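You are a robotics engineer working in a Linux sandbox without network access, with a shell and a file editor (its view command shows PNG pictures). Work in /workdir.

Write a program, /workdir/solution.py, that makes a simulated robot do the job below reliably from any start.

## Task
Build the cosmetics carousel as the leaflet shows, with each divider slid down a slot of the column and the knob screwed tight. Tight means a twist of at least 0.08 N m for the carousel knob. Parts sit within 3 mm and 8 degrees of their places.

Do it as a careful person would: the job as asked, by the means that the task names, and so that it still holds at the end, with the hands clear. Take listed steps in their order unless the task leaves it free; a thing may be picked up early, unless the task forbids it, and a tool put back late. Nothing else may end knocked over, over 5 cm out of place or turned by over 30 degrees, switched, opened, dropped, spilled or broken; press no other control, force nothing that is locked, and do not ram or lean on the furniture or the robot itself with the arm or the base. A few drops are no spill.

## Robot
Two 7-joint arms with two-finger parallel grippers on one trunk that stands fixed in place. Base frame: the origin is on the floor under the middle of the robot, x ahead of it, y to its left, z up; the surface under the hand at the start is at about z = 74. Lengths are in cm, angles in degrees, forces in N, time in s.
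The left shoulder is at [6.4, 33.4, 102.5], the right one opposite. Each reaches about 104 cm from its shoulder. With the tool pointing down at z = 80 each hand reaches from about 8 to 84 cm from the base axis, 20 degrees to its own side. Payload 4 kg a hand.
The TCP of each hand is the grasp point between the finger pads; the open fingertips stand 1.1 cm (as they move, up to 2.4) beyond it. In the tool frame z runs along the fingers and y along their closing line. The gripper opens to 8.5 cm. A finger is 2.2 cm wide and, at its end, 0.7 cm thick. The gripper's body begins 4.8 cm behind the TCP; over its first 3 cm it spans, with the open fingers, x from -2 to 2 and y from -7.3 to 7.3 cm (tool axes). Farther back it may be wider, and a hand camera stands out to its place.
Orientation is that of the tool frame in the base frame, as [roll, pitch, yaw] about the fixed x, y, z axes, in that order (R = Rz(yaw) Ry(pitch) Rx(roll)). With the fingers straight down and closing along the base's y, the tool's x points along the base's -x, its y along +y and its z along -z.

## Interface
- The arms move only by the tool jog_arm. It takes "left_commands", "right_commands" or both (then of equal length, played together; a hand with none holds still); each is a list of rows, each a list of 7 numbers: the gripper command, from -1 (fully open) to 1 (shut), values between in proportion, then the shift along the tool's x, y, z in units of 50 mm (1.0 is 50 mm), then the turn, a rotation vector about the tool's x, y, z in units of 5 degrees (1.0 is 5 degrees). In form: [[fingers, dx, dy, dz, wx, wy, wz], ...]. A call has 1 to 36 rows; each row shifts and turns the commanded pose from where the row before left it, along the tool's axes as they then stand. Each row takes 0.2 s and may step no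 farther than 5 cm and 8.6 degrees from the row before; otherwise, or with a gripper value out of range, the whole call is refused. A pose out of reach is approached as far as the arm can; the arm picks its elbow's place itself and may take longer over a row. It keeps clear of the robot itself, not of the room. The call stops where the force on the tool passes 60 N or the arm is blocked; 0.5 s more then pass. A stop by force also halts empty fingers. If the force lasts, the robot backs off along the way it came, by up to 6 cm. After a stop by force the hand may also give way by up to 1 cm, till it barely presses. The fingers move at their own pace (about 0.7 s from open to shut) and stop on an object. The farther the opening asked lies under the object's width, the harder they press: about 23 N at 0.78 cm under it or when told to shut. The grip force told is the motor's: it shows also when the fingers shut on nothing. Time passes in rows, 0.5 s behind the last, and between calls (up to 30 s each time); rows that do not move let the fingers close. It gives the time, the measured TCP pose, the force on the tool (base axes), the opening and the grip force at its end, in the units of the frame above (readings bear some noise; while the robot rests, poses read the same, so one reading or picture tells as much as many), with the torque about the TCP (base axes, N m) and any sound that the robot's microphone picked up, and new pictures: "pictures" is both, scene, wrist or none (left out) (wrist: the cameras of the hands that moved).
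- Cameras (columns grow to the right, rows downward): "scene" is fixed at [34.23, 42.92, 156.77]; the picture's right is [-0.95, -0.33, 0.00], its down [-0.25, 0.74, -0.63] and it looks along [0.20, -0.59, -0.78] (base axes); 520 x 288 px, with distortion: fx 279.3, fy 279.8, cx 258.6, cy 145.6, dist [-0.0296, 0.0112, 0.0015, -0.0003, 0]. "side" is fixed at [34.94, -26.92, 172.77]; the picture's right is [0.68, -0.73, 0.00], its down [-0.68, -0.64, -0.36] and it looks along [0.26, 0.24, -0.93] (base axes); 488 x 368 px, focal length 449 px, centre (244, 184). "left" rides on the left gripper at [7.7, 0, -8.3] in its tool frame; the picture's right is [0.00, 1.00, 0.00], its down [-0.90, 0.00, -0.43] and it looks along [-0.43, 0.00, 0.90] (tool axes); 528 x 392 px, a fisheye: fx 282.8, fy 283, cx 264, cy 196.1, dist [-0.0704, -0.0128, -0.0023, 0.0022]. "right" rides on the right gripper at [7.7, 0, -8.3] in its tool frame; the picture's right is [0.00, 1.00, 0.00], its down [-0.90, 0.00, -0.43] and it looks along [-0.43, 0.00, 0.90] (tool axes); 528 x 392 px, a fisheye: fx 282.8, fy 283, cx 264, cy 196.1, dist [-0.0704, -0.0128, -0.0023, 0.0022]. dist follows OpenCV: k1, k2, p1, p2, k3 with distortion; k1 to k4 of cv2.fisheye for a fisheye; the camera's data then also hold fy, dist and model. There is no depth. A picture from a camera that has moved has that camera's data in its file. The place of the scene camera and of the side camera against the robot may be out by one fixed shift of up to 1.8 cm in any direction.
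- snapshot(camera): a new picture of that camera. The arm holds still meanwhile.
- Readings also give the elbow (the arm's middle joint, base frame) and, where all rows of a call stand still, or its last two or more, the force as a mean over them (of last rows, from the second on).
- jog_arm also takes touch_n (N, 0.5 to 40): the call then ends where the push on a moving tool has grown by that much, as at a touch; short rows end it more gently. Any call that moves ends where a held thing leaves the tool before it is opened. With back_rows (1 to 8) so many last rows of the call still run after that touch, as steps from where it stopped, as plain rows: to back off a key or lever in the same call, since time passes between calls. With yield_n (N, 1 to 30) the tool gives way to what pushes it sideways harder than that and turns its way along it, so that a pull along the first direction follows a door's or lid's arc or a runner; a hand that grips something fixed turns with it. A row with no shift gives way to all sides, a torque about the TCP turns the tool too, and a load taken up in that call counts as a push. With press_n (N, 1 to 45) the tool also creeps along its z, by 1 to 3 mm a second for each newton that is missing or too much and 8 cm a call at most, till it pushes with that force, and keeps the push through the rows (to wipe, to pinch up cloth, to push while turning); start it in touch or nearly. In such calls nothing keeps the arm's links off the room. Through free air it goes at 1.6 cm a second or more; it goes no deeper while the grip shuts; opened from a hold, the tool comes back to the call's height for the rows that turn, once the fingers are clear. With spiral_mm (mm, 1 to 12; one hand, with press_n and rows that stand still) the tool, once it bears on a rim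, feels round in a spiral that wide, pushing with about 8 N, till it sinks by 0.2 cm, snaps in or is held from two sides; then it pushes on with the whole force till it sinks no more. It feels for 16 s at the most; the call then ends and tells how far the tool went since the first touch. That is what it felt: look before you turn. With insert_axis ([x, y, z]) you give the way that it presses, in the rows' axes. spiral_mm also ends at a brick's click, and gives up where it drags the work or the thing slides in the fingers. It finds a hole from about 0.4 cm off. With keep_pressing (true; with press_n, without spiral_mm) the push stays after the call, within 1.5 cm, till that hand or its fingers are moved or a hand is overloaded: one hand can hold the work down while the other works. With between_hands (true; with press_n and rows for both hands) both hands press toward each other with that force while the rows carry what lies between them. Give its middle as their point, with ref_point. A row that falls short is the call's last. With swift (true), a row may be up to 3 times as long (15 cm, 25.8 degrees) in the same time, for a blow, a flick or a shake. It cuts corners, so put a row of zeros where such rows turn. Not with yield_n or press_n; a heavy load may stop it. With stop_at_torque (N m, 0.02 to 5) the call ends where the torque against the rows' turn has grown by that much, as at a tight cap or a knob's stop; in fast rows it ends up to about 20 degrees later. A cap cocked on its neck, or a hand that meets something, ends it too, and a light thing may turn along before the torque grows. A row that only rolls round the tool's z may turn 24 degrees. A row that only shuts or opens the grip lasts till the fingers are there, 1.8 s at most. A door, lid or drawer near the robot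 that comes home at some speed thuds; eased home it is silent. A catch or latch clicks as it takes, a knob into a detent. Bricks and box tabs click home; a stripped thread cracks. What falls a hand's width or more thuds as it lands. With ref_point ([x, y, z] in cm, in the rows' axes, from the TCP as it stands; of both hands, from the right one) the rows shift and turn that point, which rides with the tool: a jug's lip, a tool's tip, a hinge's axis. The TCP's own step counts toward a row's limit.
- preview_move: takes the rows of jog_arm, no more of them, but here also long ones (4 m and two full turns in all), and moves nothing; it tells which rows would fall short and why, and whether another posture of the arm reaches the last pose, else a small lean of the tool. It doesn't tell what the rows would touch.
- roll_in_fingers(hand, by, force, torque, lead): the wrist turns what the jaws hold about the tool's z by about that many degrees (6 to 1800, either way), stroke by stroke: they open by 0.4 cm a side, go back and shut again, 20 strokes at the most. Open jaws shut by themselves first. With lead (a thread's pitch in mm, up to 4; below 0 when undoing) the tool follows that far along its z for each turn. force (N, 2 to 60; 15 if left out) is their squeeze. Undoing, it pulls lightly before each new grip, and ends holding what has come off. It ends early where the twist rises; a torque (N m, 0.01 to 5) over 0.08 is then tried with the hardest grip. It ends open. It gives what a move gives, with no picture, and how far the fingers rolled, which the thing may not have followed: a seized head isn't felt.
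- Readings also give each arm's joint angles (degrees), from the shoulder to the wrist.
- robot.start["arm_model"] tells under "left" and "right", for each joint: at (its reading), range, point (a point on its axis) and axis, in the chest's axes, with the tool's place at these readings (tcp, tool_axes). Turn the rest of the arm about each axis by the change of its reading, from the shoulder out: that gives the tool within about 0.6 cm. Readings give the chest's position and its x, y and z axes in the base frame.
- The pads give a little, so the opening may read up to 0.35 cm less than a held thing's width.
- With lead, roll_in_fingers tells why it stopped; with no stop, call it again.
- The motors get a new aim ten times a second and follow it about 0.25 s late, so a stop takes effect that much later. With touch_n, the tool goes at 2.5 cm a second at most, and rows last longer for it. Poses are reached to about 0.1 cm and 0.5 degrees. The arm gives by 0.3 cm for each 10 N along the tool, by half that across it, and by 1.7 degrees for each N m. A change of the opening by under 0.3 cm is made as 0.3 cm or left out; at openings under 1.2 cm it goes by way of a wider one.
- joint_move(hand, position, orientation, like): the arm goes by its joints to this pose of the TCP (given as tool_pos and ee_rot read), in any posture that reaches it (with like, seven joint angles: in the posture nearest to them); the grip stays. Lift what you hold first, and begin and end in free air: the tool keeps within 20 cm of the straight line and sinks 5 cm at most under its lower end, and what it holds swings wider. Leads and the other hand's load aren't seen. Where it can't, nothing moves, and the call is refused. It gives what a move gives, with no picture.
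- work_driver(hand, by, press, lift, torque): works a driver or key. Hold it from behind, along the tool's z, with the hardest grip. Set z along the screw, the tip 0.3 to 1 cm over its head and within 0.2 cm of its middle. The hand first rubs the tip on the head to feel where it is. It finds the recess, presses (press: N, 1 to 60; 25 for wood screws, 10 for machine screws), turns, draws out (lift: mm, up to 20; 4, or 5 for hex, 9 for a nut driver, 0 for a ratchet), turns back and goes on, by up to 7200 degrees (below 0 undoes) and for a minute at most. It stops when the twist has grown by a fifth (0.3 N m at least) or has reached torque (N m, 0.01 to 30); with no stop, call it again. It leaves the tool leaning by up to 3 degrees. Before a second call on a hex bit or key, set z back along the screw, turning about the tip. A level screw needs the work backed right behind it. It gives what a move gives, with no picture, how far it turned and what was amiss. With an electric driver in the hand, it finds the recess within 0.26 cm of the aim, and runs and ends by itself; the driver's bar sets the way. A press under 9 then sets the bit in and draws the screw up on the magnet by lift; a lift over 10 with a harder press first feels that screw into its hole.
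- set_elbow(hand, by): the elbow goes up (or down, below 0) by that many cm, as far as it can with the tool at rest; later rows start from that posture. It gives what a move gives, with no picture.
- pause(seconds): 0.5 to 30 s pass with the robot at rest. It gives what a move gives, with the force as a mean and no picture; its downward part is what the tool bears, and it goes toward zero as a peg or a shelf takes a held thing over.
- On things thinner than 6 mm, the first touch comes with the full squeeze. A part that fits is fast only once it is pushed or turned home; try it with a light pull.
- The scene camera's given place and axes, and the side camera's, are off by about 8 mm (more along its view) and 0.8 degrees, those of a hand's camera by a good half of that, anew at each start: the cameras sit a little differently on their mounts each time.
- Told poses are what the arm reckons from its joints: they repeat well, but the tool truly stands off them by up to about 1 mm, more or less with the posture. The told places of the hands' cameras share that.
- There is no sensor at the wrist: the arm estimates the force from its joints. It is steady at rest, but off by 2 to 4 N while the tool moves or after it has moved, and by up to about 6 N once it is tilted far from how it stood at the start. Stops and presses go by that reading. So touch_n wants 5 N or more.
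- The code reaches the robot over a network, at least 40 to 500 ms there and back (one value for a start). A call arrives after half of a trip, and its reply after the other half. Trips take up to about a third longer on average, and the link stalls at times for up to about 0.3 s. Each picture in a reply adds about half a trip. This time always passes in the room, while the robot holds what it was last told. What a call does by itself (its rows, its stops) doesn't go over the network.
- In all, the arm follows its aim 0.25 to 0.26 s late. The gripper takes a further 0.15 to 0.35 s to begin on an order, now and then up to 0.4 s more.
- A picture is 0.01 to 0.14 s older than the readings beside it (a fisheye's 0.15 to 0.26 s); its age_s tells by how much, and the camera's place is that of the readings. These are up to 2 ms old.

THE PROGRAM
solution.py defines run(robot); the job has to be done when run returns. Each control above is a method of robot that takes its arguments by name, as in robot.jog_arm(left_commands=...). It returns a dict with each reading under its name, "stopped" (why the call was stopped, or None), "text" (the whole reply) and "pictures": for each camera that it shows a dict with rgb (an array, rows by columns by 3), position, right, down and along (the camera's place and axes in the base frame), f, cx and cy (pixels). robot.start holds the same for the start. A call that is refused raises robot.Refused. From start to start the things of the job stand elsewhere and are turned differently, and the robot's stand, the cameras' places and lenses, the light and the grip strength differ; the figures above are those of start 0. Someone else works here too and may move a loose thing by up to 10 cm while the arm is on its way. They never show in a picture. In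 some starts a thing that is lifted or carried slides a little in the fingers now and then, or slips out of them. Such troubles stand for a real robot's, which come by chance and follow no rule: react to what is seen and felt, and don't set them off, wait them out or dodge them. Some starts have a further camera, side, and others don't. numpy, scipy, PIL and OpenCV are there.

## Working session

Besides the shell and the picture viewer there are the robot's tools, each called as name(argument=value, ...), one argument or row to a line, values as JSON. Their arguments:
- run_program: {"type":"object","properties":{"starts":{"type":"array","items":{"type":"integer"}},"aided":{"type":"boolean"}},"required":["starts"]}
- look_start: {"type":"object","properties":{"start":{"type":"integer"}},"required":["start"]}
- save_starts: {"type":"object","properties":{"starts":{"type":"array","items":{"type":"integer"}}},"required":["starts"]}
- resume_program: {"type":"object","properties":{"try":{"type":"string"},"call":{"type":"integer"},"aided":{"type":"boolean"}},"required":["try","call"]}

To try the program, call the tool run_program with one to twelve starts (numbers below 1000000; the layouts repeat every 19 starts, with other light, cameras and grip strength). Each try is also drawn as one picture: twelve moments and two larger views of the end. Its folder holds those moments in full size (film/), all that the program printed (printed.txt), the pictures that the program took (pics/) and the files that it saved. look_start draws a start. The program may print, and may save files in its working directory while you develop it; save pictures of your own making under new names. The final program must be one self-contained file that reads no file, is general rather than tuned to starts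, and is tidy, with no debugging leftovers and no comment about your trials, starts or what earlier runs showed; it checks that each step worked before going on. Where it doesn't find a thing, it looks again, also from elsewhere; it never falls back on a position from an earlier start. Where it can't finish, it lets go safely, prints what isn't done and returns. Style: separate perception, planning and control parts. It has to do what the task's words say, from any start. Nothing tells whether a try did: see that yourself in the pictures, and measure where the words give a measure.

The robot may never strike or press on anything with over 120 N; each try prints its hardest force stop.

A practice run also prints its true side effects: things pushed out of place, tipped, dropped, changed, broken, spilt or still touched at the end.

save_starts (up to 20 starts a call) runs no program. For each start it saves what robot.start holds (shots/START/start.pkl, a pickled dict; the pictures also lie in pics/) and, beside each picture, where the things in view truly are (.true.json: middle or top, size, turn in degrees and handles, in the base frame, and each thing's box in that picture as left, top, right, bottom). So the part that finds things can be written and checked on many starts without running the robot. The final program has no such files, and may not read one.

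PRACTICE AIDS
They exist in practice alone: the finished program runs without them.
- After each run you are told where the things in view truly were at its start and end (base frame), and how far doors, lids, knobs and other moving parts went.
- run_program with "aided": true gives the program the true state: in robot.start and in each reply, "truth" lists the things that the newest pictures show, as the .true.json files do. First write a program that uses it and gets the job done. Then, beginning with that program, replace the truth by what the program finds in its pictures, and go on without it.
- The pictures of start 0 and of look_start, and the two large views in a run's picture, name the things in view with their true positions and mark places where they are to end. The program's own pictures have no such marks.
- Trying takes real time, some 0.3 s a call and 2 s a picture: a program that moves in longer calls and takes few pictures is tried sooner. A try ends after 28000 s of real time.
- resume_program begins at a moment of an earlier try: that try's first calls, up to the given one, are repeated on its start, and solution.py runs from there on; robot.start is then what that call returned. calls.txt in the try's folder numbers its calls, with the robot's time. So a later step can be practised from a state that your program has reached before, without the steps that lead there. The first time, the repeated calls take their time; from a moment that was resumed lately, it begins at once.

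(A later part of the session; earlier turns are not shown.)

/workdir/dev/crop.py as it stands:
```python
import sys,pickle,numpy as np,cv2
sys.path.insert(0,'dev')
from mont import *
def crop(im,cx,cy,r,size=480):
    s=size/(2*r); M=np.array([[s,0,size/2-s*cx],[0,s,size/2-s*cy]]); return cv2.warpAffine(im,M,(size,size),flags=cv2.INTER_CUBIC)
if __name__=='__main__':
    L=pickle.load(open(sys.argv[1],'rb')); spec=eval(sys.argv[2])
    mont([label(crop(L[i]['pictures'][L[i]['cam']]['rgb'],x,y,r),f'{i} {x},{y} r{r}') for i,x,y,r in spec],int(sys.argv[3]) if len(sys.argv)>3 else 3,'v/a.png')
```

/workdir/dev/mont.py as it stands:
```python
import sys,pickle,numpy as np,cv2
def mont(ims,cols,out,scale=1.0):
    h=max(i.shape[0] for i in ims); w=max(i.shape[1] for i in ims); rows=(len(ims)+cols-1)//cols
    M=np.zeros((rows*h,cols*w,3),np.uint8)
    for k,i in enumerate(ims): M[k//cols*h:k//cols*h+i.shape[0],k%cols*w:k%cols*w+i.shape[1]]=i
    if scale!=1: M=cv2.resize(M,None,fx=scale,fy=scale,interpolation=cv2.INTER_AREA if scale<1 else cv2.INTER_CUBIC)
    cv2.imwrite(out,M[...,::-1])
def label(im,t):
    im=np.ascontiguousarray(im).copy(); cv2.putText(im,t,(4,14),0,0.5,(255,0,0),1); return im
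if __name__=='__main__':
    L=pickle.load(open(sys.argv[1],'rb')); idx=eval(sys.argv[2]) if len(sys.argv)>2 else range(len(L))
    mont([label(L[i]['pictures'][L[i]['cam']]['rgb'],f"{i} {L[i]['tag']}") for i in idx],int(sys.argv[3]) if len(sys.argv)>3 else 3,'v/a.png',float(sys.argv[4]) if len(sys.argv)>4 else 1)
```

run_program(
  starts=[0,10,14,13],
  aided=true,
)

```text
start 0: the program ran to its end; ended at 30 s after 20 calls; force stops 0; side effects: none; picture: runs/003_start0/film.png
truly, at the start (base frame, cm): thrust bearing middle [64.5, 24.5, 75.9], turned 90.0 degrees; large carousel dish middle [60.5, 10.5, 76.0], turned 90.0 degrees; slotted column middle [41.8, -4.6, 75.8], turned 22.0 degrees; pink divider middle [54.6, -25.0, 79.3], turned -180.0 degrees; pink divider middle [54.6, -31.0, 79.3], turned -180.0 degrees; pink divider middle [54.6, -37.0, 79.3], turned -180.0 degrees; pink divider middle [54.6, -43.0, 79.3], turned -180.0 degrees; small carousel dish middle [67.5, -27.5, 75.6], turned 90.0 degrees; carousel washer middle [66.5, -37.5, 75.9], turned 90.0 degrees; carousel knob middle [72.0, -18.0, 76.4], turned 110.0 degrees; carousel foot middle [59.0, -10.0, 81.9], turned 90.0 degrees; carousel parts board middle [61.5, -10.0, 75.3], turned -90.0 degrees; blue t-shirt middle [58.3, -70.5, 77.2], its own corners (two of the hem, then the upper outer ends) [[50.4, -71.0, 74.1], [57.6, -70.2, 74.1], [63.3, -80.4, 74.1], [52.8, -62.9, 74.1]], the middle of its top edge [66.7, -72.8, 74.5], 21% lying open
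truly, at the end (base frame, cm): thrust bearing middle [64.5, 24.5, 75.9], turned 90.0 degrees; large carousel dish middle [60.5, 10.5, 76.0], turned 90.0 degrees; slotted column middle [41.8, -4.6, 75.8], turned 22.0 degrees; pink divider middle [54.6, -25.0, 79.3], turned -180.0 degrees; pink divider middle [54.6, -31.0, 79.3], turned -180.0 degrees; pink divider middle [54.6, -37.0, 79.3], turned -180.0 degrees; pink divider middle [54.6, -43.0, 79.3], turned -180.0 degrees; small carousel dish middle [67.5, -27.5, 75.6], turned 90.0 degrees; carousel washer middle [66.5, -37.5, 75.9], turned 90.0 degrees; carousel knob middle [72.0, -18.0, 76.4], turned 110.0 degrees; carousel foot middle [59.0, -10.0, 81.9], turned 90.0 degrees; carousel parts board middle [61.5, -10.0, 75.3], turned -90.0 degrees; carousel leaflet middle [87.4, -8.8, 87.3], turned -91.0 degrees; blue t-shirt middle [58.3, -70.5, 77.2], its own corners (two of the hem, then the upper outer ends) [[50.4, -71.0, 74.1], [57.6, -70.2, 74.1], [63.3, -80.4, 74.1], [52.8, -62.9, 74.1]], the middle of its top edge [66.7, -72.8, 74.5], 21% lying open
.8], 'size': [3.6, 3.6, 9.0], 'yaw': 22.0, 'tilt': 90, 'foot_top_z': [74.0, 77.6]}, {'name': 'pink divider', 'centre': [54.6, -25.0, 79.3], 'size': [6.8, 0.9, 8.9], 'yaw': -180.0, 'tilt': 0, 'foot_top_z': [74.9, 83.8]}, {'name': 'pink divider', 'centre': [54.6, -31.0, 79.3], 'size': [6.8, 0.9, 8.9], 'yaw': -180.0, 'tilt': 0, 'foot_top_z': [74.9, 83.8]}, {'name': 'pink divider', 'centre': [54.6, -37.0, 79.3], 'size': [6.8, 0.9, 8.9], 'yaw': -180.0, 'tilt': 0, 'foot_top_z': [74.9, 83.8]}, {'name': 'pink divider', 'centre': [54.6, -43.0, 79.3], 'size': [6.8, 0.9, 8.9], 'yaw': -180.0, 'tilt': 0, 'foot_top_z': [74.9, 83.8]}, {'name': 'small carousel dish', 'centre':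 [67.5, -27.5, 75.6], 'size': [10.3, 10.3, 1.5], 'yaw': 90.0, 'tilt': 0, 'foot_top_z': [74.9, 76.4]}, {'name': 'carousel washer', 'centre': [66.5, -37.5, 75.9], 'size': [2.6, 2.6, 0.4], 'yaw': 90.0, 'tilt': 0, 'foot_top_z': [75.7, 76.1]}, {'name': 'carousel knob', 'centre': [72.0, -18.0, 76.4], 'size': [2.8, 2.8, 3.0], 'yaw': 110.0, 'tilt': 0, 'foot_top_z': [74.9, 77.9]}, {'name': 'carousel foot', 'centre': [59.0, -10.0, 81.9], 'size': [14.0, 14.0, 14.0], 'yaw': 90.0, 'tilt': 0, 'foot_top_z': [74.9, 88.9]}, {'name': 'carousel parts board', 'centre': [61.5, -10.0, 75.3], 'size': [78.0, 27.0, 2.7], 'yaw': -90.0, 'tilt': 0, 'foot_top_z': [74.0, 76.7]}, {'name': 'blue t-shirt', 'centre': [58.3, -70.5, 77.2], 'corners': [[48.2, -65.5, 74.4], [63.1, -82.3, 74.8], [68.3, -74.0, 74.2], [51.3, -60.6, 74.4]], 'top_z': 85.1, 'own_corners': [[50.4, -71.0, 74.1], [57.6, -70.2, 74.1], [63.3, -80.4, 74.1], [52.8, -62.9, 74.1]], 'lies_open': 0.21, 'neck': [66.7, -72.8, 74.5]}, {'name': 'carousel leaflet', 'centre': [87.4, -8.8, 87.3], 'size': [42.0, 19.3, 26.5], 'yaw': -91.0, 'tilt': 0, 'foot_top_z': [74.0, 100.5]}], 'pictures': {}}
t: 29.7
left_tool_pos: [49.99, -4.97, 94.95]
left_ee_rot: [-179.9, 0.2, 0.1]
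left_force: [0.9, 0.3, 0.1]
left_torque: [-0.2, -0.03, 0.16]
left_grip_width: 8.53
left_grip_force: 0.1
left_joint angles: [27.7, 44.6, -28.2, 62.6, 19.7, 77.4, -53.3]
left_elbow: [32.2, 19.9, 132.69]
right_tool_pos: [46.15, -42.91, 105.88]
right_ee_rot: [-179.9, 0.1, 180.0]
right_force: [-0.4, 1.2, -0.6]
right_torque: [-0.16, -0.1, 0.2]
right_grip_width: 8.53
right_grip_force: 0.2
right_joint angles: [31.5, 22.1, 66.0, 88.8, -20.3, 82.2, -144.3]
right_elbow: [20.5, -25.18, 141.22]
chest position: [-0.0, 0.01, 102.5]
chest axes: [[1.0, 0.0, 0.0], [0.0, 1.0, 0.0], [0.0, 0.0, 1.0]]
real 155 t 29.7
real 157 t 29.7

start 10: the program ran to its end; ended at 26 s after 20 calls; force stops 0; side effects: none; picture: runs/003_start10/film.png
truly, at the start (base frame, cm): thrust bearing middle [64.5, 24.5, 75.9], turned 90.0 degrees; large carousel dish middle [48.8, 22.9, 76.0], turned -123.0 degrees; slotted column middle [78.3, 9.5, 78.6], turned 90.0 degrees; pink divider middle [54.6, -25.0, 79.3], turned -180.0 degrees; pink divider middle [54.6, -31.0, 79.3], turned -180.0 degrees; pink divider middle [54.6, -37.0, 79.3], turned -180.0 degrees; pink divider middle [54.6, -43.0, 79.3], turned -180.0 degrees; small carousel dish middle [56.5, -52.2, 75.3], turned -122.0 degrees; carousel washer middle [66.5, -37.5, 75.9], turned 90.0 degrees; carousel knob middle [74.5, -19.4, 76.4], turned -19.0 degrees; blue t-shirt middle [58.3, -70.5, 77.2], its own corners (two of the hem, then the upper outer ends) [[50.4, -71.0, 74.1], [57.6, -70.2, 74.1], [63.3, -80.4, 74.1], [52.8, -62.9, 74.1]], the middle of its top edge [66.7, -72.8, 74.5], 21% lying open; carousel foot middle [59.0, -10.0, 81.9], turned 90.0 degrees; carousel parts board middle [61.5, -10.0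, 75.3], turned -90.0 degrees
truly, at the end (base frame, cm): thrust bearing middle [64.5, 24.5, 75.9], turned 90.0 degrees; large carousel dish middle [48.8, 22.9, 76.0], turned -123.0 degrees; slotted column middle [78.3, 9.5, 78.6], turned 90.0 degrees; pink divider middle [54.6, -25.0, 79.3], turned -180.0 degrees; pink divider middle [54.6, -31.0, 79.3], turned -180.0 degrees; pink divider middle [54.6, -37.0, 79.3], turned -180.0 degrees; pink divider middle [54.6, -43.0, 79.3], turned -180.0 degrees; small carousel dish middle [56.5, -52.2, 75.3], turned -122.0 degrees; carousel washer middle [66.5, -37.5, 75.9], turned 90.0 degrees; carousel knob middle [74.5, -19.4, 76.4], turned -19.0 degrees; carousel leaflet middle [88.5, -10.0, 87.3], turned -90.0 degrees; carousel parts board middle [61.5, -10.0, 75.3], turned -90.0 degrees; carousel foot middle [59.0, -10.0, 81.9], turned 90.0 degrees; blue t-shirt middle [58.3, -70.5, 77.2], its own corners (two of the hem, then the upper outer ends) [[50.4, -71.0, 74.1], [57.6, -70.2, 74.1], [63.3, -80.4, 74.1], [52.8, -62.9, 74.1]], the middle of its top edge [66.7, -72.8, 74.5], 21% lying open
1.5 left to [57. 12. 94.] err [ 0.03  0.01 -0.02] [ 0.1  0.3 -0.1] F [-1.2, -1.1, 1.6] w 8.52 [11.4, 39.7, -20.4, 71.6, 13.5, 71.3, 148.2]
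real 10 t 1.5
roll 3.1 [4.6, 42.1, -34.7, 71.9, 23.6, 72.9, 161.3] [56.96, 11.99, 93.95]
roll 5.3 [49.0, 44.6, 53.1, 74.5, -35.3, 77.2, 93.0] [56.99, 11.94, 93.95]
real 32 t 5.3
roll 8.2 [56.5, 56.8, 80.7, 74.7, -55.9, 90.8, 15.6] [56.97, 11.94, 93.92]
real 45 t 8.2
roll 11.1 [57.4, 65.0, 94.6, 74.5, -66.6, 100.4, -69.8] [56.99, 11.95, 93.91]
real 62 t 11.1
roll 13.7 [38.9, 39.6, 30.9, 73.4, -19.7, 72.4, -7.6] [57.01, 12.0, 93.99]
16.6 left to [73.05  9.5  83.31] err [ 0.02  0.   -0.01] [-0.6 -0.1  0.2] F [0.4, 0.7, 0.5] w 8.52 [44.9, 51.6, 29.2, 94.4, -19.6, -2.1, -14.7]
real 90 t 16.6
20.0 left to [75.58 12.22 84.51] err [ 0.01 -0.06  0.02] [0.3 0.  0.1] F [-0.9, 0.7, 1.4] w 8.52 [0.7, 53.5, -18.1, 70.5, -4.8, 32.8, 39.9]
real 105 t 20.0
real 108 t 20.0
real 112 t 20.0
grip 2.8 2.79 0.0
real 123 t 23.2
grip 0 0.0 25.2
real 135 t 25.4

start 14: the program ran to its end; ended at 38 s after 26 calls; force stops 0; side effects: none; picture: runs/003_start14/film.png
truly, at the start (base frame, cm): thrust bearing middle [74.5, 34.5, 75.9], turned 90.0 degrees; large carousel dish middle [67.0, 20.4, 76.0], turned -164.0 degrees; slotted column middle [81.7, 18.3, 79.4], turned 73.0 degrees; pink divider middle [64.6, -15.0, 79.3], turned -180.0 degrees; pink divider middle [64.6, -21.0, 79.3], turned -180.0 degrees; pink divider middle [64.6, -27.0, 79.3], turned -180.0 degrees; pink divider middle [64.6, -33.0, 79.3], turned -180.0 degrees; small carousel dish middle [76.1, -16.0, 75.6], turned -92.0 degrees; carousel washer middle [76.5, -27.5, 75.9], turned 90.0 degrees; carousel knob middle [68.5, -45.0, 75.5], turned -135.0 degrees; carousel foot middle [69.0, 0.0, 81.9], turned 90.0 degrees; carousel parts board middle [71.5, 0.0, 75.3], turned -90.0 degrees
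truly, at the end (base frame, cm): thrust bearing middle [74.5, 34.5, 75.9], turned 90.0 degrees; large carousel dish middle [67.0, 20.4, 76.0], turned -164.0 degrees; slotted column middle [81.7, 18.3, 79.4], turned 73.0 degrees; pink divider middle [64.6, -15.0, 79.3], turned -180.0 degrees; pink divider middle [64.6, -21.0, 79.3], turned -180.0 degrees; pink divider middle [64.6, -27.0, 79.3], turned -180.0 degrees; pink divider middle [64.6, -33.0, 79.3], turned -180.0 degrees; small carousel dish middle [76.1, -16.0, 75.6], turned -92.0 degrees; carousel washer middle [76.5, -27.5, 75.9], turned 90.0 degrees; carousel knob middle [68.5, -45.0, 75.5], turned -135.0 degrees; carousel foot middle [59.1, 0.0, 81.9], turned 90.0 degrees; carousel parts board middle [71.5, 0.0, 75.3], turned -90.0 degrees; carousel leaflet middle [97.7, 2.4, 87.3], turned -91.0 degrees
3] w 8.52 [29.9, 46.9, 4.4, 72.8, -5.6, 35.6, 3.3]
real 128 t 25.6
grip 0 0.8 33.5
real 144 t 27.7
29.2 right to [69.   0.  88.3] err [-0.08  0.18 -0.24] [-0.2  0.1  0.3] F [-0.5, -0.2, -9.8] w 0.8 [30.3, 46.6, 4.8, 72.3, -5.3, 36.5, 3.0]
t: 30.5
left_tool_pos: [43.94, 13.59, 105.77]
left_ee_rot: [-180.0, 0.0, -179.9]
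left_force: [-0.3, 1.4, -1.6]
left_mean force: [-0.28, 1.4, -1.51]
left_torque: [-0.22, -0.02, 0.11]
left_grip_width: 8.52
left_grip_force: 0.0
left_joint angles: [8.8, 18.2, -25.3, 84.3, 7.8, 79.2, 145.5]
left_elbow: [18.8, 31.6, 142.49]
right_tool_pos: [68.95, 0.19, 88.3]
right_ee_rot: [179.9, -24.9, 27.3]
right_force: [-0.6, -0.1, -9.6]
right_mean force: [-0.66, -0.08, -9.55]
right_torque: [0.06, -0.33, -0.02]
right_grip_width: 0.8
right_grip_force: 34.0
right_joint angles: [30.3, 46.4, 4.8, 72.2, -5.3, 36.6, 3.0]
right_elbow: [32.6, -18.0, 131.39]
chest position: [0.03, -0.02, 102.5]
chest axes: [[1.0, 0.0, -0.0002], [0.0, 1.0, 0.0], [0.0002, 0.0, 1.0]]
32.6 right to [59.   0.  88.3] err [-0.07 -0.01  0.01] [-0.1 -0.  -0.3] F [0.7, -0.4, -8.9] w 0.8 [38.0, 36.5, 7.4, 93.1, -3.8, 25.8, -3.2]
real 160 t 32.6
STOP stopped in row 5 (right hand): the force on the tool changed by as much as was asked; the commanded pose now lies on the row's line, as far along as the tool got
34.8 right to [59.  0. 86.] err [ 0.07 -0.03  1.52] [ 0.1 -0.2  0. ] F [0.9, 0.8, -6.7] w 0.8 [37.4, 37.2, 6.8, 93.5, -3.9, 24.4, -2.7]
t: 34.8
left_tool_pos: [43.94, 13.6, 105.77]
left_ee_rot: [-180.0, 0.0, -179.9]
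left_force: [-0.1, 1.4, -1.4]
left_torque: [-0.29, -0.04, 0.13]
left_grip_width: 8.52
left_grip_force: 0.0
left_joint angles: [8.8, 18.2, -25.3, 84.3, 7.8, 79.2, 145.5]
left_elbow: [18.8, 31.6, 142.49]
right_tool_pos: [59.07, -0.03, 87.52]
right_ee_rot: [180.0, -25.2, 27.0]
right_force: [0.9, 0.8, -6.7]
right_torque: [0.06, -0.26, 0.24]
right_grip_width: 0.8
right_grip_force: 33.4
right_joint angles: [37.4, 37.2, 6.8, 93.5, -3.9, 24.4, -2.7]
right_elbow: [26.61, -17.89, 135.88]
right joints allow a turn about the tool's z of: [220.0, -230.0]
chest position: [0.02, -0.02, 102.5]
chest axes: [[1.0, 0.0, -0.0001], [0.0, 1.0, 0.0], [0.0001, 0.0, 1.0]]
stopped in row 5 (right hand): the force on the tool changed by as much as was asked; the commanded pose now lies on the row's line, as far along as the tool got
grip 8.5 8.52 0.1
38.3 right to [55.  0. 97.] err [-0.04 -0.02  0.09] [-0.2 -0.2  0.1] F [-0.3, -0.9, -1.6] w 8.52 [42.3, 26.1, 9.4, 93.0, -1.2, 36.4, -6.8]

start 13: the program ran to its end; ended at 20 s after 18 calls; force stops 0; side effects: none; picture: runs/003_start13/film.png
truly, at the start (base frame, cm): thrust bearing middle [64.5, 34.5, 75.9], turned 90.0 degrees; large carousel dish middle [57.5, 21.4, 76.0], turned -3.0 degrees; slotted column middle [74.0, 11.0, 79.4], turned 127.0 degrees; pink divider middle [54.6, -15.0, 79.3], turned -180.0 degrees; pink divider middle [54.6, -21.0, 79.3], turned -180.0 degrees; pink divider middle [54.6, -27.0, 79.3], turned -180.0 degrees; pink divider middle [54.6, -33.0, 79.3], turned -180.0 degrees; small carousel dish middle [56.4, -42.9, 75.3], turned 1.0 degrees; carousel washer middle [66.5, -27.5, 75.9], turned 90.0 degrees; carousel knob middle [76.7, -11.2, 75.3], turned -99.0 degrees; carousel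 foot middle [59.0, 0.0, 81.9], turned 90.0 degrees; carousel parts board middle [61.5, 0.0, 75.3], turned -90.0 degrees; blue t-shirt middle [58.3, -60.5, 77.2], its own corners (two of the hem, then the upper outer ends) [[50.4, -61.0, 74.1], [57.6, -60.2, 74.1], [63.3, -70.4, 74.1], [52.8, -52.9, 74.1]], the middle of its top edge [66.7, -62.8, 74.5], 21% lying open; carousel leaflet middle [89.1, 1.4, 87.3], turned -90.0 degrees
truly, at the end (base frame, cm): thrust bearing middle [64.5, 34.5, 75.9], turned 90.0 degrees; large carousel dish middle [57.5, 21.4, 76.0], turned -3.0 degrees; slotted column middle [74.0, 11.0, 79.4], turned 127.0 degrees; pink divider middle [54.6, -15.0, 79.3], turned -180.0 degrees; pink divider middle [54.6, -21.0, 79.3], turned -180.0 degrees; pink divider middle [54.6, -27.0, 79.3], turned -180.0 degrees; pink divider middle [54.6, -33.0, 79.3], turned -180.0 degrees; small carousel dish middle [56.4, -42.9, 75.3], turned 1.0 degrees; carousel washer middle [66.5, -27.5, 75.9], turned 90.0 degrees; carousel knob middle [76.7, -11.2, 75.3], turned -99.0 degrees; blue t-shirt middle [58.3, -60.5, 77.2], its own corners (two of the hem, then the upper outer ends) [[50.4, -61.0, 74.1], [57.6, -60.2, 74.1], [63.3, -70.4, 74.1], [52.8, -52.9, 74.1]], the middle of its top edge [66.7, -62.8, 74.5], 21% lying open; carousel foot middle [59.0, 0.0, 81.9], turned 90.0 degrees; carousel parts board middle [61.5, 0.0, 75.3], turned -90.0 degrees; carousel leaflet middle [89.1, 1.4, 87.3], turned -90.0 degrees
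2.1 right to [ 57. -14.  92.] err [ 0.   -0.14  0.06] [-0.   0.1  0.1] F [0.4, -0.3, 0.3] w 8.53 [-9.5, 53.9, -65.7, 74.8, 48.2, 80.5, 126.4]
real 13 t 2.1
roll 3.9 [-5.6, 48.5, -53.1, 74.8, 38.3, 75.1, 112.6] [57.05, -14.11, 91.94]
roll 5.3 [19.7, 37.8, -0.5, 76.4, -0.1, 66.0, 69.9] [56.98, -14.08, 91.96]
real 31 t 5.3
roll 7.2 [52.9, 51.4, 68.3, 78.0, -47.3, 81.3, 13.7] [56.96, -13.98, 92.03]
real 41 t 7.2
roll 9.5 [55.9, 60.4, 84.8, 77.9, -59.9, 91.6, -69.2] [56.99, -14.04, 92.02]
real 52 t 9.5
roll 11.3 [31.3, 38.2, 19.9, 77.2, -13.3, 66.8, -10.0] [56.99, -14.07, 92.0]
13.9 right to [ 72.84 -11.2   77.89] err [-0.05 -0.05 -0.07] [-0.1  0.1 -0.1] F [0.3, 2.1, 0.9] w 8.53 [36.3, 54.7, 21.5, 87.9, -11.5, 8.0, -17.5]
real 75 t 13.9
16.6 right to [ 74.22 -14.15  77.89] err [0.04 0.05 0.1 ] [ 0.1 -0.2  0. ] F [1.1, 0.7, 0.0] w 8.53 [-12.4, 62.2, -34.6, 78.4, 10.3, 20.2, 42.3]
real 90 t 16.6
20.1 right to [ 53.92 -42.9   84.77] err [-0.1   0.01  0.01] [0.  0.3 0. ] F [0.3, 0.9, 0.6] w 8.53 [-23.7, 29.5, -12.0, 115.0, 3.8, 16.9, 10.7]
real 106 t 20.1
real 108 t 20.1
real 109 t 20.1
```

```bash
cd /workdir; ls -la --time-style=full-iso runs; for d in runs/00[3-9]*; do echo "== $d"; cut -c1-400 $d/printed.txt; done
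```

```text
total 28
drwxr-xr-x 7 agent agent 4096 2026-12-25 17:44:19.605163429 +0000 .
drwxr-xr-x 8 agent agent 4096 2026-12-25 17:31:12.973130250 +0000 ..
drwxr-xr-x 4 agent agent 4096 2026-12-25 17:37:33.957146320 +0000 002_start1
drwxr-xr-x 4 agent agent 4096 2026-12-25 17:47:25.133171254 +0000 003_start0
drwxr-xr-x 4 agent agent 4096 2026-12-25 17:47:01.689170266 +0000 003_start10
drwxr-xr-x 4 agent agent 4096 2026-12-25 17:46:30.617168955 +0000 003_start13
drwxr-xr-x 4 agent agent 4096 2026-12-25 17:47:35.925171710 +0000 003_start14
== runs/003_start0
2.5 left to [57. 14. 90.] err [ 0.   -0.05  0.04] [-0.1 -0.2 -0. ] F [1.0, -0.8, 0.4] w 8.53 [19.7, 38.8, -1.0, 78.3, 0.7, 62.8, 159.1]
real 16 t 2.5
roll 4.2 [11.9, 40.0, -15.1, 77.6, 10.9, 63.7, 171.5] [57.05, 13.98, 90.03]
roll 6.5 [48.2, 46.9, 53.5, 79.5, -37.9, 72.2, 97.7] [57.05, 13.95, 90.03]
real 36 t 6.5
roll 8.8 [56.3, 61.7, 83.7, 79.9, -61.0, 89.2, 21.9] [56.97, 13.96, 89.97]
real 47 t 8.8
roll 11.0 [56.7, 69.4, 96.0, 80.0, -70.6, 98.8, -64.3] [57.04, 13.96, 90.07]
real 60 t 11.0
roll 12.9 [39.4, 41.9, 34.6, 78.7, -24.1, 67.0, -1.8] [57.03, 13.94, 90.03]
18.2 left to [37.55 -6.32 78.63] err [ 0.19 -0.09 -0.07] [ 0.2 -0.3  0.5] F [2.1, -0.5, -0.6] w 8.53 [92.8, 55.5, 26.1, 98.0, 35.9, 43.0, -127.8]
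real 94 t 18.2
21.1 left to [40.65 -5.07 81.04] err [-0.05  0.02  0.03] [-0.5  0.2  0. ] F [3.2, 0.7, -0.3] w 8.53 [46.8, 42.5, -0.9, 90.7, 0.2, 46.6, -69.5]
real 107 t 21.1
24.6 left to [42.02 -5.82 81.04] err [ 0.03  0.01 -0.03] [0.2 0.2 0. ] F [1.4, -0.6, 1.5] w 8.53 [57.8, 45.0, 18.6, 87.2, -17.0, 50.8, -133.5]
real 125 t 24.6
preview 0.9126441478729248 {'stopped': None, 'text': 'every row is in reach', 'every row is in reach': '', 'truth': [{'name': 'thrust bearing', 'centre': [64.5, 24.5, 75.9], 'size': [5.0, 5.0, 0.9], 'yaw': 90.0, 'tilt': 0, 'foot_top_z': [75.5, 76.4]}, {'name': 'large carousel dish', 'centre': [60.5, 10.5, 76.0], 'size': [16.8, 16.8, 2.2], 'yaw': 90.0, 'tilt': 0, 'foot_top_z': [74.9, 77.1]}, {'name
t: 29.7
left_tool_pos: [49.99, -4.97, 94.95]
left_ee_rot: [-179.9, 0.2, 0.1]
left_force: [0.9, 0.3, 0.1]
left_torque: [-0.2, -0.03, 0.16]
left_grip_width: 8.53
left_grip_force: 0.1
left_joint angles: [27.7, 44.6, -28.2, 62.6, 19.7, 77.4, -53.3]
left_elbow: [32.2, 19.9, 132.69]
right_tool_pos: [46.15, -42.91, 105.88]
right_ee_rot: [-179.9, 0.1, 180.0]
right_force: [-0.4, 1.2, -0.6]
right_torque: [-0.16, -0.1, 0.2]
right_grip_width: 8.53
right_grip_force: 0.2
right_joint angles: [31.5, 22.1, 66.0, 88.8, -20.3, 82.2, -144.3]
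right_elbow: [20.5, -25.18, 141.22]
chest position: [-0.0, 0.01, 102.5]
chest axes: [[1.0, 0.0, 0.0], [0.0, 1.0, 0.0], [0.0, 0.0, 1.0]]
real 155 t 29.7
real 157 t 29.7
== runs/003_start10
1.5 left to [57. 12. 94.] err [ 0.03  0.01 -0.02] [ 0.1  0.3 -0.1] F [-1.2, -1.1, 1.6] w 8.52 [11.4, 39.7, -20.4, 71.6, 13.5, 71.3, 148.2]
real 10 t 1.5
roll 3.1 [4.6, 42.1, -34.7, 71.9, 23.6, 72.9, 161.3] [56.96, 11.99, 93.95]
roll 5.3 [49.0, 44.6, 53.1, 74.5, -35.3, 77.2, 93.0] [56.99, 11.94, 93.95]
real 32 t 5.3
roll 8.2 [56.5, 56.8, 80.7, 74.7, -55.9, 90.8, 15.6] [56.97, 11.94, 93.92]
real 45 t 8.2
roll 11.1 [57.4, 65.0, 94.6, 74.5, -66.6, 100.4, -69.8] [56.99, 11.95, 93.91]
real 62 t 11.1
roll 13.7 [38.9, 39.6, 30.9, 73.4, -19.7, 72.4, -7.6] [57.01, 12.0, 93.99]
16.6 left to [73.05  9.5  83.31] err [ 0.02  0.   -0.01] [-0.6 -0.1  0.2] F [0.4, 0.7, 0.5] w 8.52 [44.9, 51.6, 29.2, 94.4, -19.6, -2.1, -14.7]
real 90 t 16.6
20.0 left to [75.58 12.22 84.51] err [ 0.01 -0.06  0.02] [0.3 0.  0.1] F [-0.9, 0.7, 1.4] w 8.52 [0.7, 53.5, -18.1, 70.5, -4.8, 32.8, 39.9]
real 105 t 20.0
real 108 t 20.0
real 112 t 20.0
grip 2.8 2.79 0.0
real 123 t 23.2
grip 0 0.0 25.2
real 135 t 25.4
== runs/003_start13
2.1 right to [ 57. -14.  92.] err [ 0.   -0.14  0.06] [-0.   0.1  0.1] F [0.4, -0.3, 0.3] w 8.53 [-9.5, 53.9, -65.7, 74.8, 48.2, 80.5, 126.4]
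real 13 t 2.1
roll 3.9 [-5.6, 48.5, -53.1, 74.8, 38.3, 75.1, 112.6] [57.05, -14.11, 91.94]
roll 5.3 [19.7, 37.8, -0.5, 76.4, -0.1, 66.0, 69.9] [56.98, -14.08, 91.96]
real 31 t 5.3
roll 7.2 [52.9, 51.4, 68.3, 78.0, -47.3, 81.3, 13.7] [56.96, -13.98, 92.03]
real 41 t 7.2
roll 9.5 [55.9, 60.4, 84.8, 77.9, -59.9, 91.6, -69.2] [56.99, -14.04, 92.02]
real 52 t 9.5
roll 11.3 [31.3, 38.2, 19.9, 77.2, -13.3, 66.8, -10.0] [56.99, -14.07, 92.0]
13.9 right to [ 72.84 -11.2   77.89] err [-0.05 -0.05 -0.07] [-0.1  0.1 -0.1] F [0.3, 2.1, 0.9] w 8.53 [36.3, 54.7, 21.5, 87.9, -11.5, 8.0, -17.5]
real 75 t 13.9
16.6 right to [ 74.22 -14.15  77.89] err [0.04 0.05 0.1 ] [ 0.1 -0.2  0. ] F [1.1, 0.7, 0.0] w 8.53 [-12.4, 62.2, -34.6, 78.4, 10.3, 20.2, 42.3]
real 90 t 16.6
20.1 right to [ 53.92 -42.9   84.77] err [-0.1   0.01  0.01] [0.  0.3 0. ] F [0.3, 0.9, 0.6] w 8.53 [-23.7, 29.5, -12.0, 115.0, 3.8, 16.9, 10.7]
real 106 t 20.1
real 108 t 20.1
real 109 t 20.1
== runs/003_start14
1.4 right to [ 62. -22.  92.] err [-0.05  0.02 -0.1 ] [-0.   0.2  0. ] F [-0.9, 0.7, 0.3] w 8.52 [-13.0, 52.1, -54.3, 68.3, 40.7, 78.6, 142.6]
real 10 t 1.4
roll 3.0 [-8.2, 47.4, -40.7, 68.6, 30.0, 74.2, 128.8] [62.0, -22.06, 91.99]
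roll 4.8 [17.1, 41.4, 12.0, 69.8, -8.5, 69.9, 85.0] [62.0, -21.99, 92.0]
real 27 t 4.8
roll 7.3 [43.2, 59.4, 78.8, 71.5, -57.5, 90.1, 24.9] [61.94, -21.88, 92.0]
real 41 t 7.3
roll 10.1 [44.2, 66.3, 91.6, 71.5, -67.7, 98.5, -60.9] [61.99, -22.01, 92.0]
real 54 t 10.1
roll 12.4 [25.5, 42.7, 28.4, 70.6, -19.8, 71.2, 3.0] [62.08, -21.99, 92.02]
15.0 right to [ 65.14 -45.    78.22] err [-0.22  0.    0.07] [ 0.1  0.2 -0.3] F [2.0, -0.6, -0.8] w 8.52 [-12.3, 44.8, 3.9, 100.8, -41.0, 13.4, 52.5]
real 80 t 15.0
17.8 right to [ 64.48 -45.    76.25] err [ 0.06  0.   -0.02] [-0.1 -0.1 -0.2] F [1.6, -2.3, -1.3] w 8.52 [-51.5, 70.6, -44.7, 122.0, -3.5, -49.2, 53.4]
real 93 t 17.8
22.3 right to [ 55. -30.  97.] err [-0.07 -0.09 -0.12] [-0.  -0.1  0. ] F [0.3, 0.1, -0.7] w 8.52 [12.8, 28.3, 14.9, 84.3, -7.5, 68.3, 3.2]
25.6 right to [69.   0.  87.5] err [-0.07  0.07  0.01] [0.2 0.3 0.1] F [0.5, -0.8, -2.3] w 8.52 [29.9, 46.9, 4.4, 72.8, -5.6, 35.6, 3.3]
real 128 t 25.6
grip 0 0.8 33.5
real 144 t 27.7
29.2 right to [69.   0.  88.3] err [-0.08  0.18 -0.24] [-0.2  0.1  0.3] F [-0.5, -0.2, -9.8] w 0.8 [30.3, 46.6, 4.8, 72.3, -5.3, 36.5, 3.0]
t: 30.5
left_tool_pos: [43.94, 13.59, 105.77]
left_ee_rot: [-180.0, 0.0, -179.9]
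left_force: [-0.3, 1.4, -1.6]
left_mean force: [-0.28, 1.4, -1.51]
left_torque: [-0.22, -0.02, 0.11]
left_grip_width: 8.52
left_grip_force: 0.0
left_joint angles: [8.8, 18.2, -25.3, 84.3, 7.8, 79.2, 145.5]
left_elbow: [18.8, 31.6, 142.49]
right_tool_pos: [68.95, 0.19, 88.3]
right_ee_rot: [179.9, -24.9, 27.3]
right_force: [-0.6, -0.1, -9.6]
right_mean force: [-0.66, -0.08, -9.55]
right_torque: [0.06, -0.33, -0.02]
right_grip_width: 0.8
right_grip_force: 34.0
right_joint angles: [30.3, 46.4, 4.8, 72.2, -5.3, 36.6, 3.0]
right_elbow: [32.6, -18.0, 131.39]
chest position: [0.03, -0.02, 102.5]
chest axes: [[1.0, 0.0, -0.0002], [0.0, 1.0, 0.0], [0.0002, 0.0, 1.0]]
32.6 right to [59.   0.  88.3] err [-0.07 -0.01  0.01] [-0.1 -0.  -0.3] F [0.7, -0.4, -8.9] w 0.8 [38.0, 36.5, 7.4, 93.1, -3.8, 25.8, -3.2]
real 160 t 32.6
STOP stopped in row 5 (right hand): the force on the tool changed by as much as was asked; the commanded pose now lies on the row's line, as far along as the tool got
34.8 right to [59.  0. 86.] err [ 0.07 -0.03  1.52] [ 0.1 -0.2  0. ] F [0.9, 0.8, -6.7] w 0.8 [37.4, 37.2, 6.8, 93.5, -3.9, 24.4, -2.7]
t: 34.8
left_tool_pos: [43.94, 13.6, 105.77]
left_ee_rot: [-180.0, 0.0, -179.9]
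left_force: [-0.1, 1.4, -1.4]
left_torque: [-0.29, -0.04, 0.13]
left_grip_width: 8.52
left_grip_force: 0.0
left_joint angles: [8.8, 18.2, -25.3, 84.3, 7.8, 79.2, 145.5]
left_elbow: [18.8, 31.6, 142.49]
right_tool_pos: [59.07, -0.03, 87.52]
right_ee_rot: [180.0, -25.2, 27.0]
right_force: [0.9, 0.8, -6.7]
right_torque: [0.06, -0.26, 0.24]
right_grip_width: 0.8
right_grip_force: 33.4
right_joint angles: [37.4, 37.2, 6.8, 93.5, -3.9, 24.4, -2.7]
right_elbow: [26.61, -17.89, 135.88]
right joints allow a turn about the tool's z of: [220.0, -230.0]
chest position: [0.02, -0.02, 102.5]
chest axes: [[1.0, 0.0, -0.0001], [0.0, 1.0, 0.0], [0.0001, 0.0, 1.0]]
stopped in row 5 (right hand): the force on the tool changed by as much as was asked; the commanded pose now lies on the row's line, as far along as the tool got
grip 8.5 8.52 0.1
38.3 right to [55.  0. 97.] err [-0.04 -0.02  0.09] [-0.2 -0.2  0.1] F [-0.3, -0.9, -1.6] w 8.52 [42.3, 26.1, 9.4, 93.0, -1.2, 36.4, -6.8]
```

```bash
cd /workdir; python3 - <<'E'
import sys,pickle; sys.path.insert(0,'dev')
from mont import *
ims=[]
for s,idx in ((0,[2,4,5,6]),(10,[4,5,8,9]),(14,[2,4,5,7]),(13,[2,4,5,6])):
    L=pickle.load(open(f'runs/003_start{s}/log.pkl','rb'))
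    ims+=[label(L[i]['pictures'][L[i]['cam']]['rgb'],f"{s}/{i} {L[i]['tag']}") for i in idx]
mont(ims,4,'v/a.png',0.9)
E
```

```text
(no output)
```

View /workdir/v/a.png

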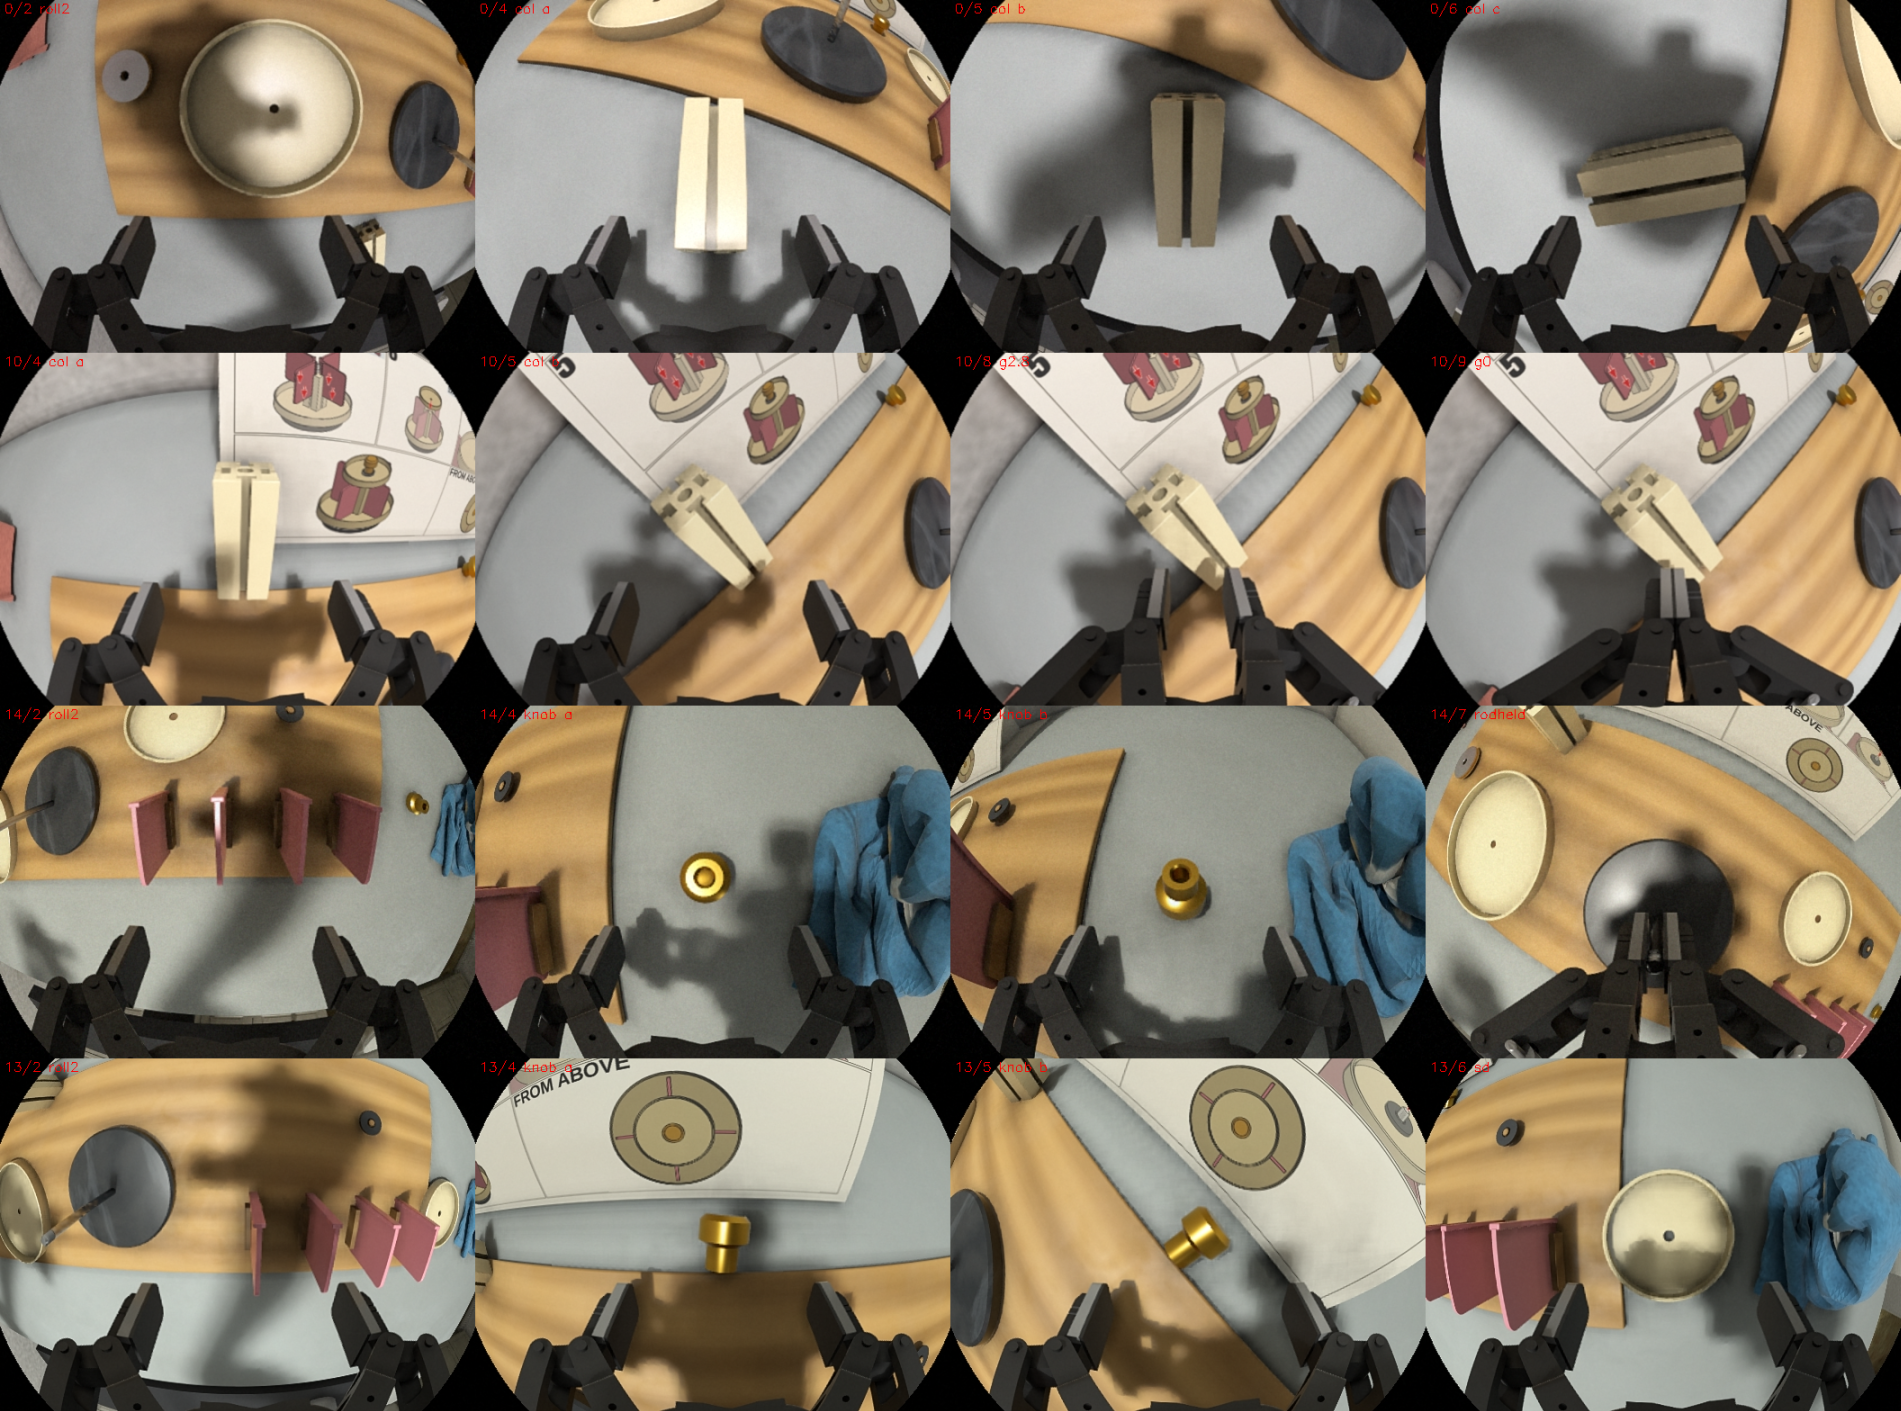

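```bash
cd /workdir; df -h . | tail -1; python3 - <<'E'
import sys,pickle; sys.path.insert(0,'dev')
from mont import *
from crop import crop
L=pickle.load(open('runs/003_start0/log.pkl','rb'))
im=L[5]['pictures']['left']['rgb'][225:392]
im=(255*(im/255.)**0.55).astype(np.uint8)
im=cv2.resize(im,None,fx=3.5,fy=3.5,interpolation=cv2.INTER_CUBIC)
row=[]
for s,i in((0,7),(0,8),(10,6),(13,7)):
    L=pickle.load(open(f'runs/003_start{s}/log.pkl','rb')); r=L[i]; p=r['pictures'][r['cam']]; h='right' if s==13 else 'left'
    d=np.array(r['state'][h+'_tool_pos'])+[0,0,9]-p['position']
    row.append(crop(p['rgb'],p['cx']+p['f']*(d@p['right'])/(d@p['along']),p['cy']+p['f']*(d@p['down'])/(d@p['along']),p['f']*18/(d@p['along']),462))
cv2.imwrite('v/a.png',np.vstack([im,np.hstack(row)])[...,::-1])
E
```

```text
/dev/vda        252G  1.5G   80G   2% /
```

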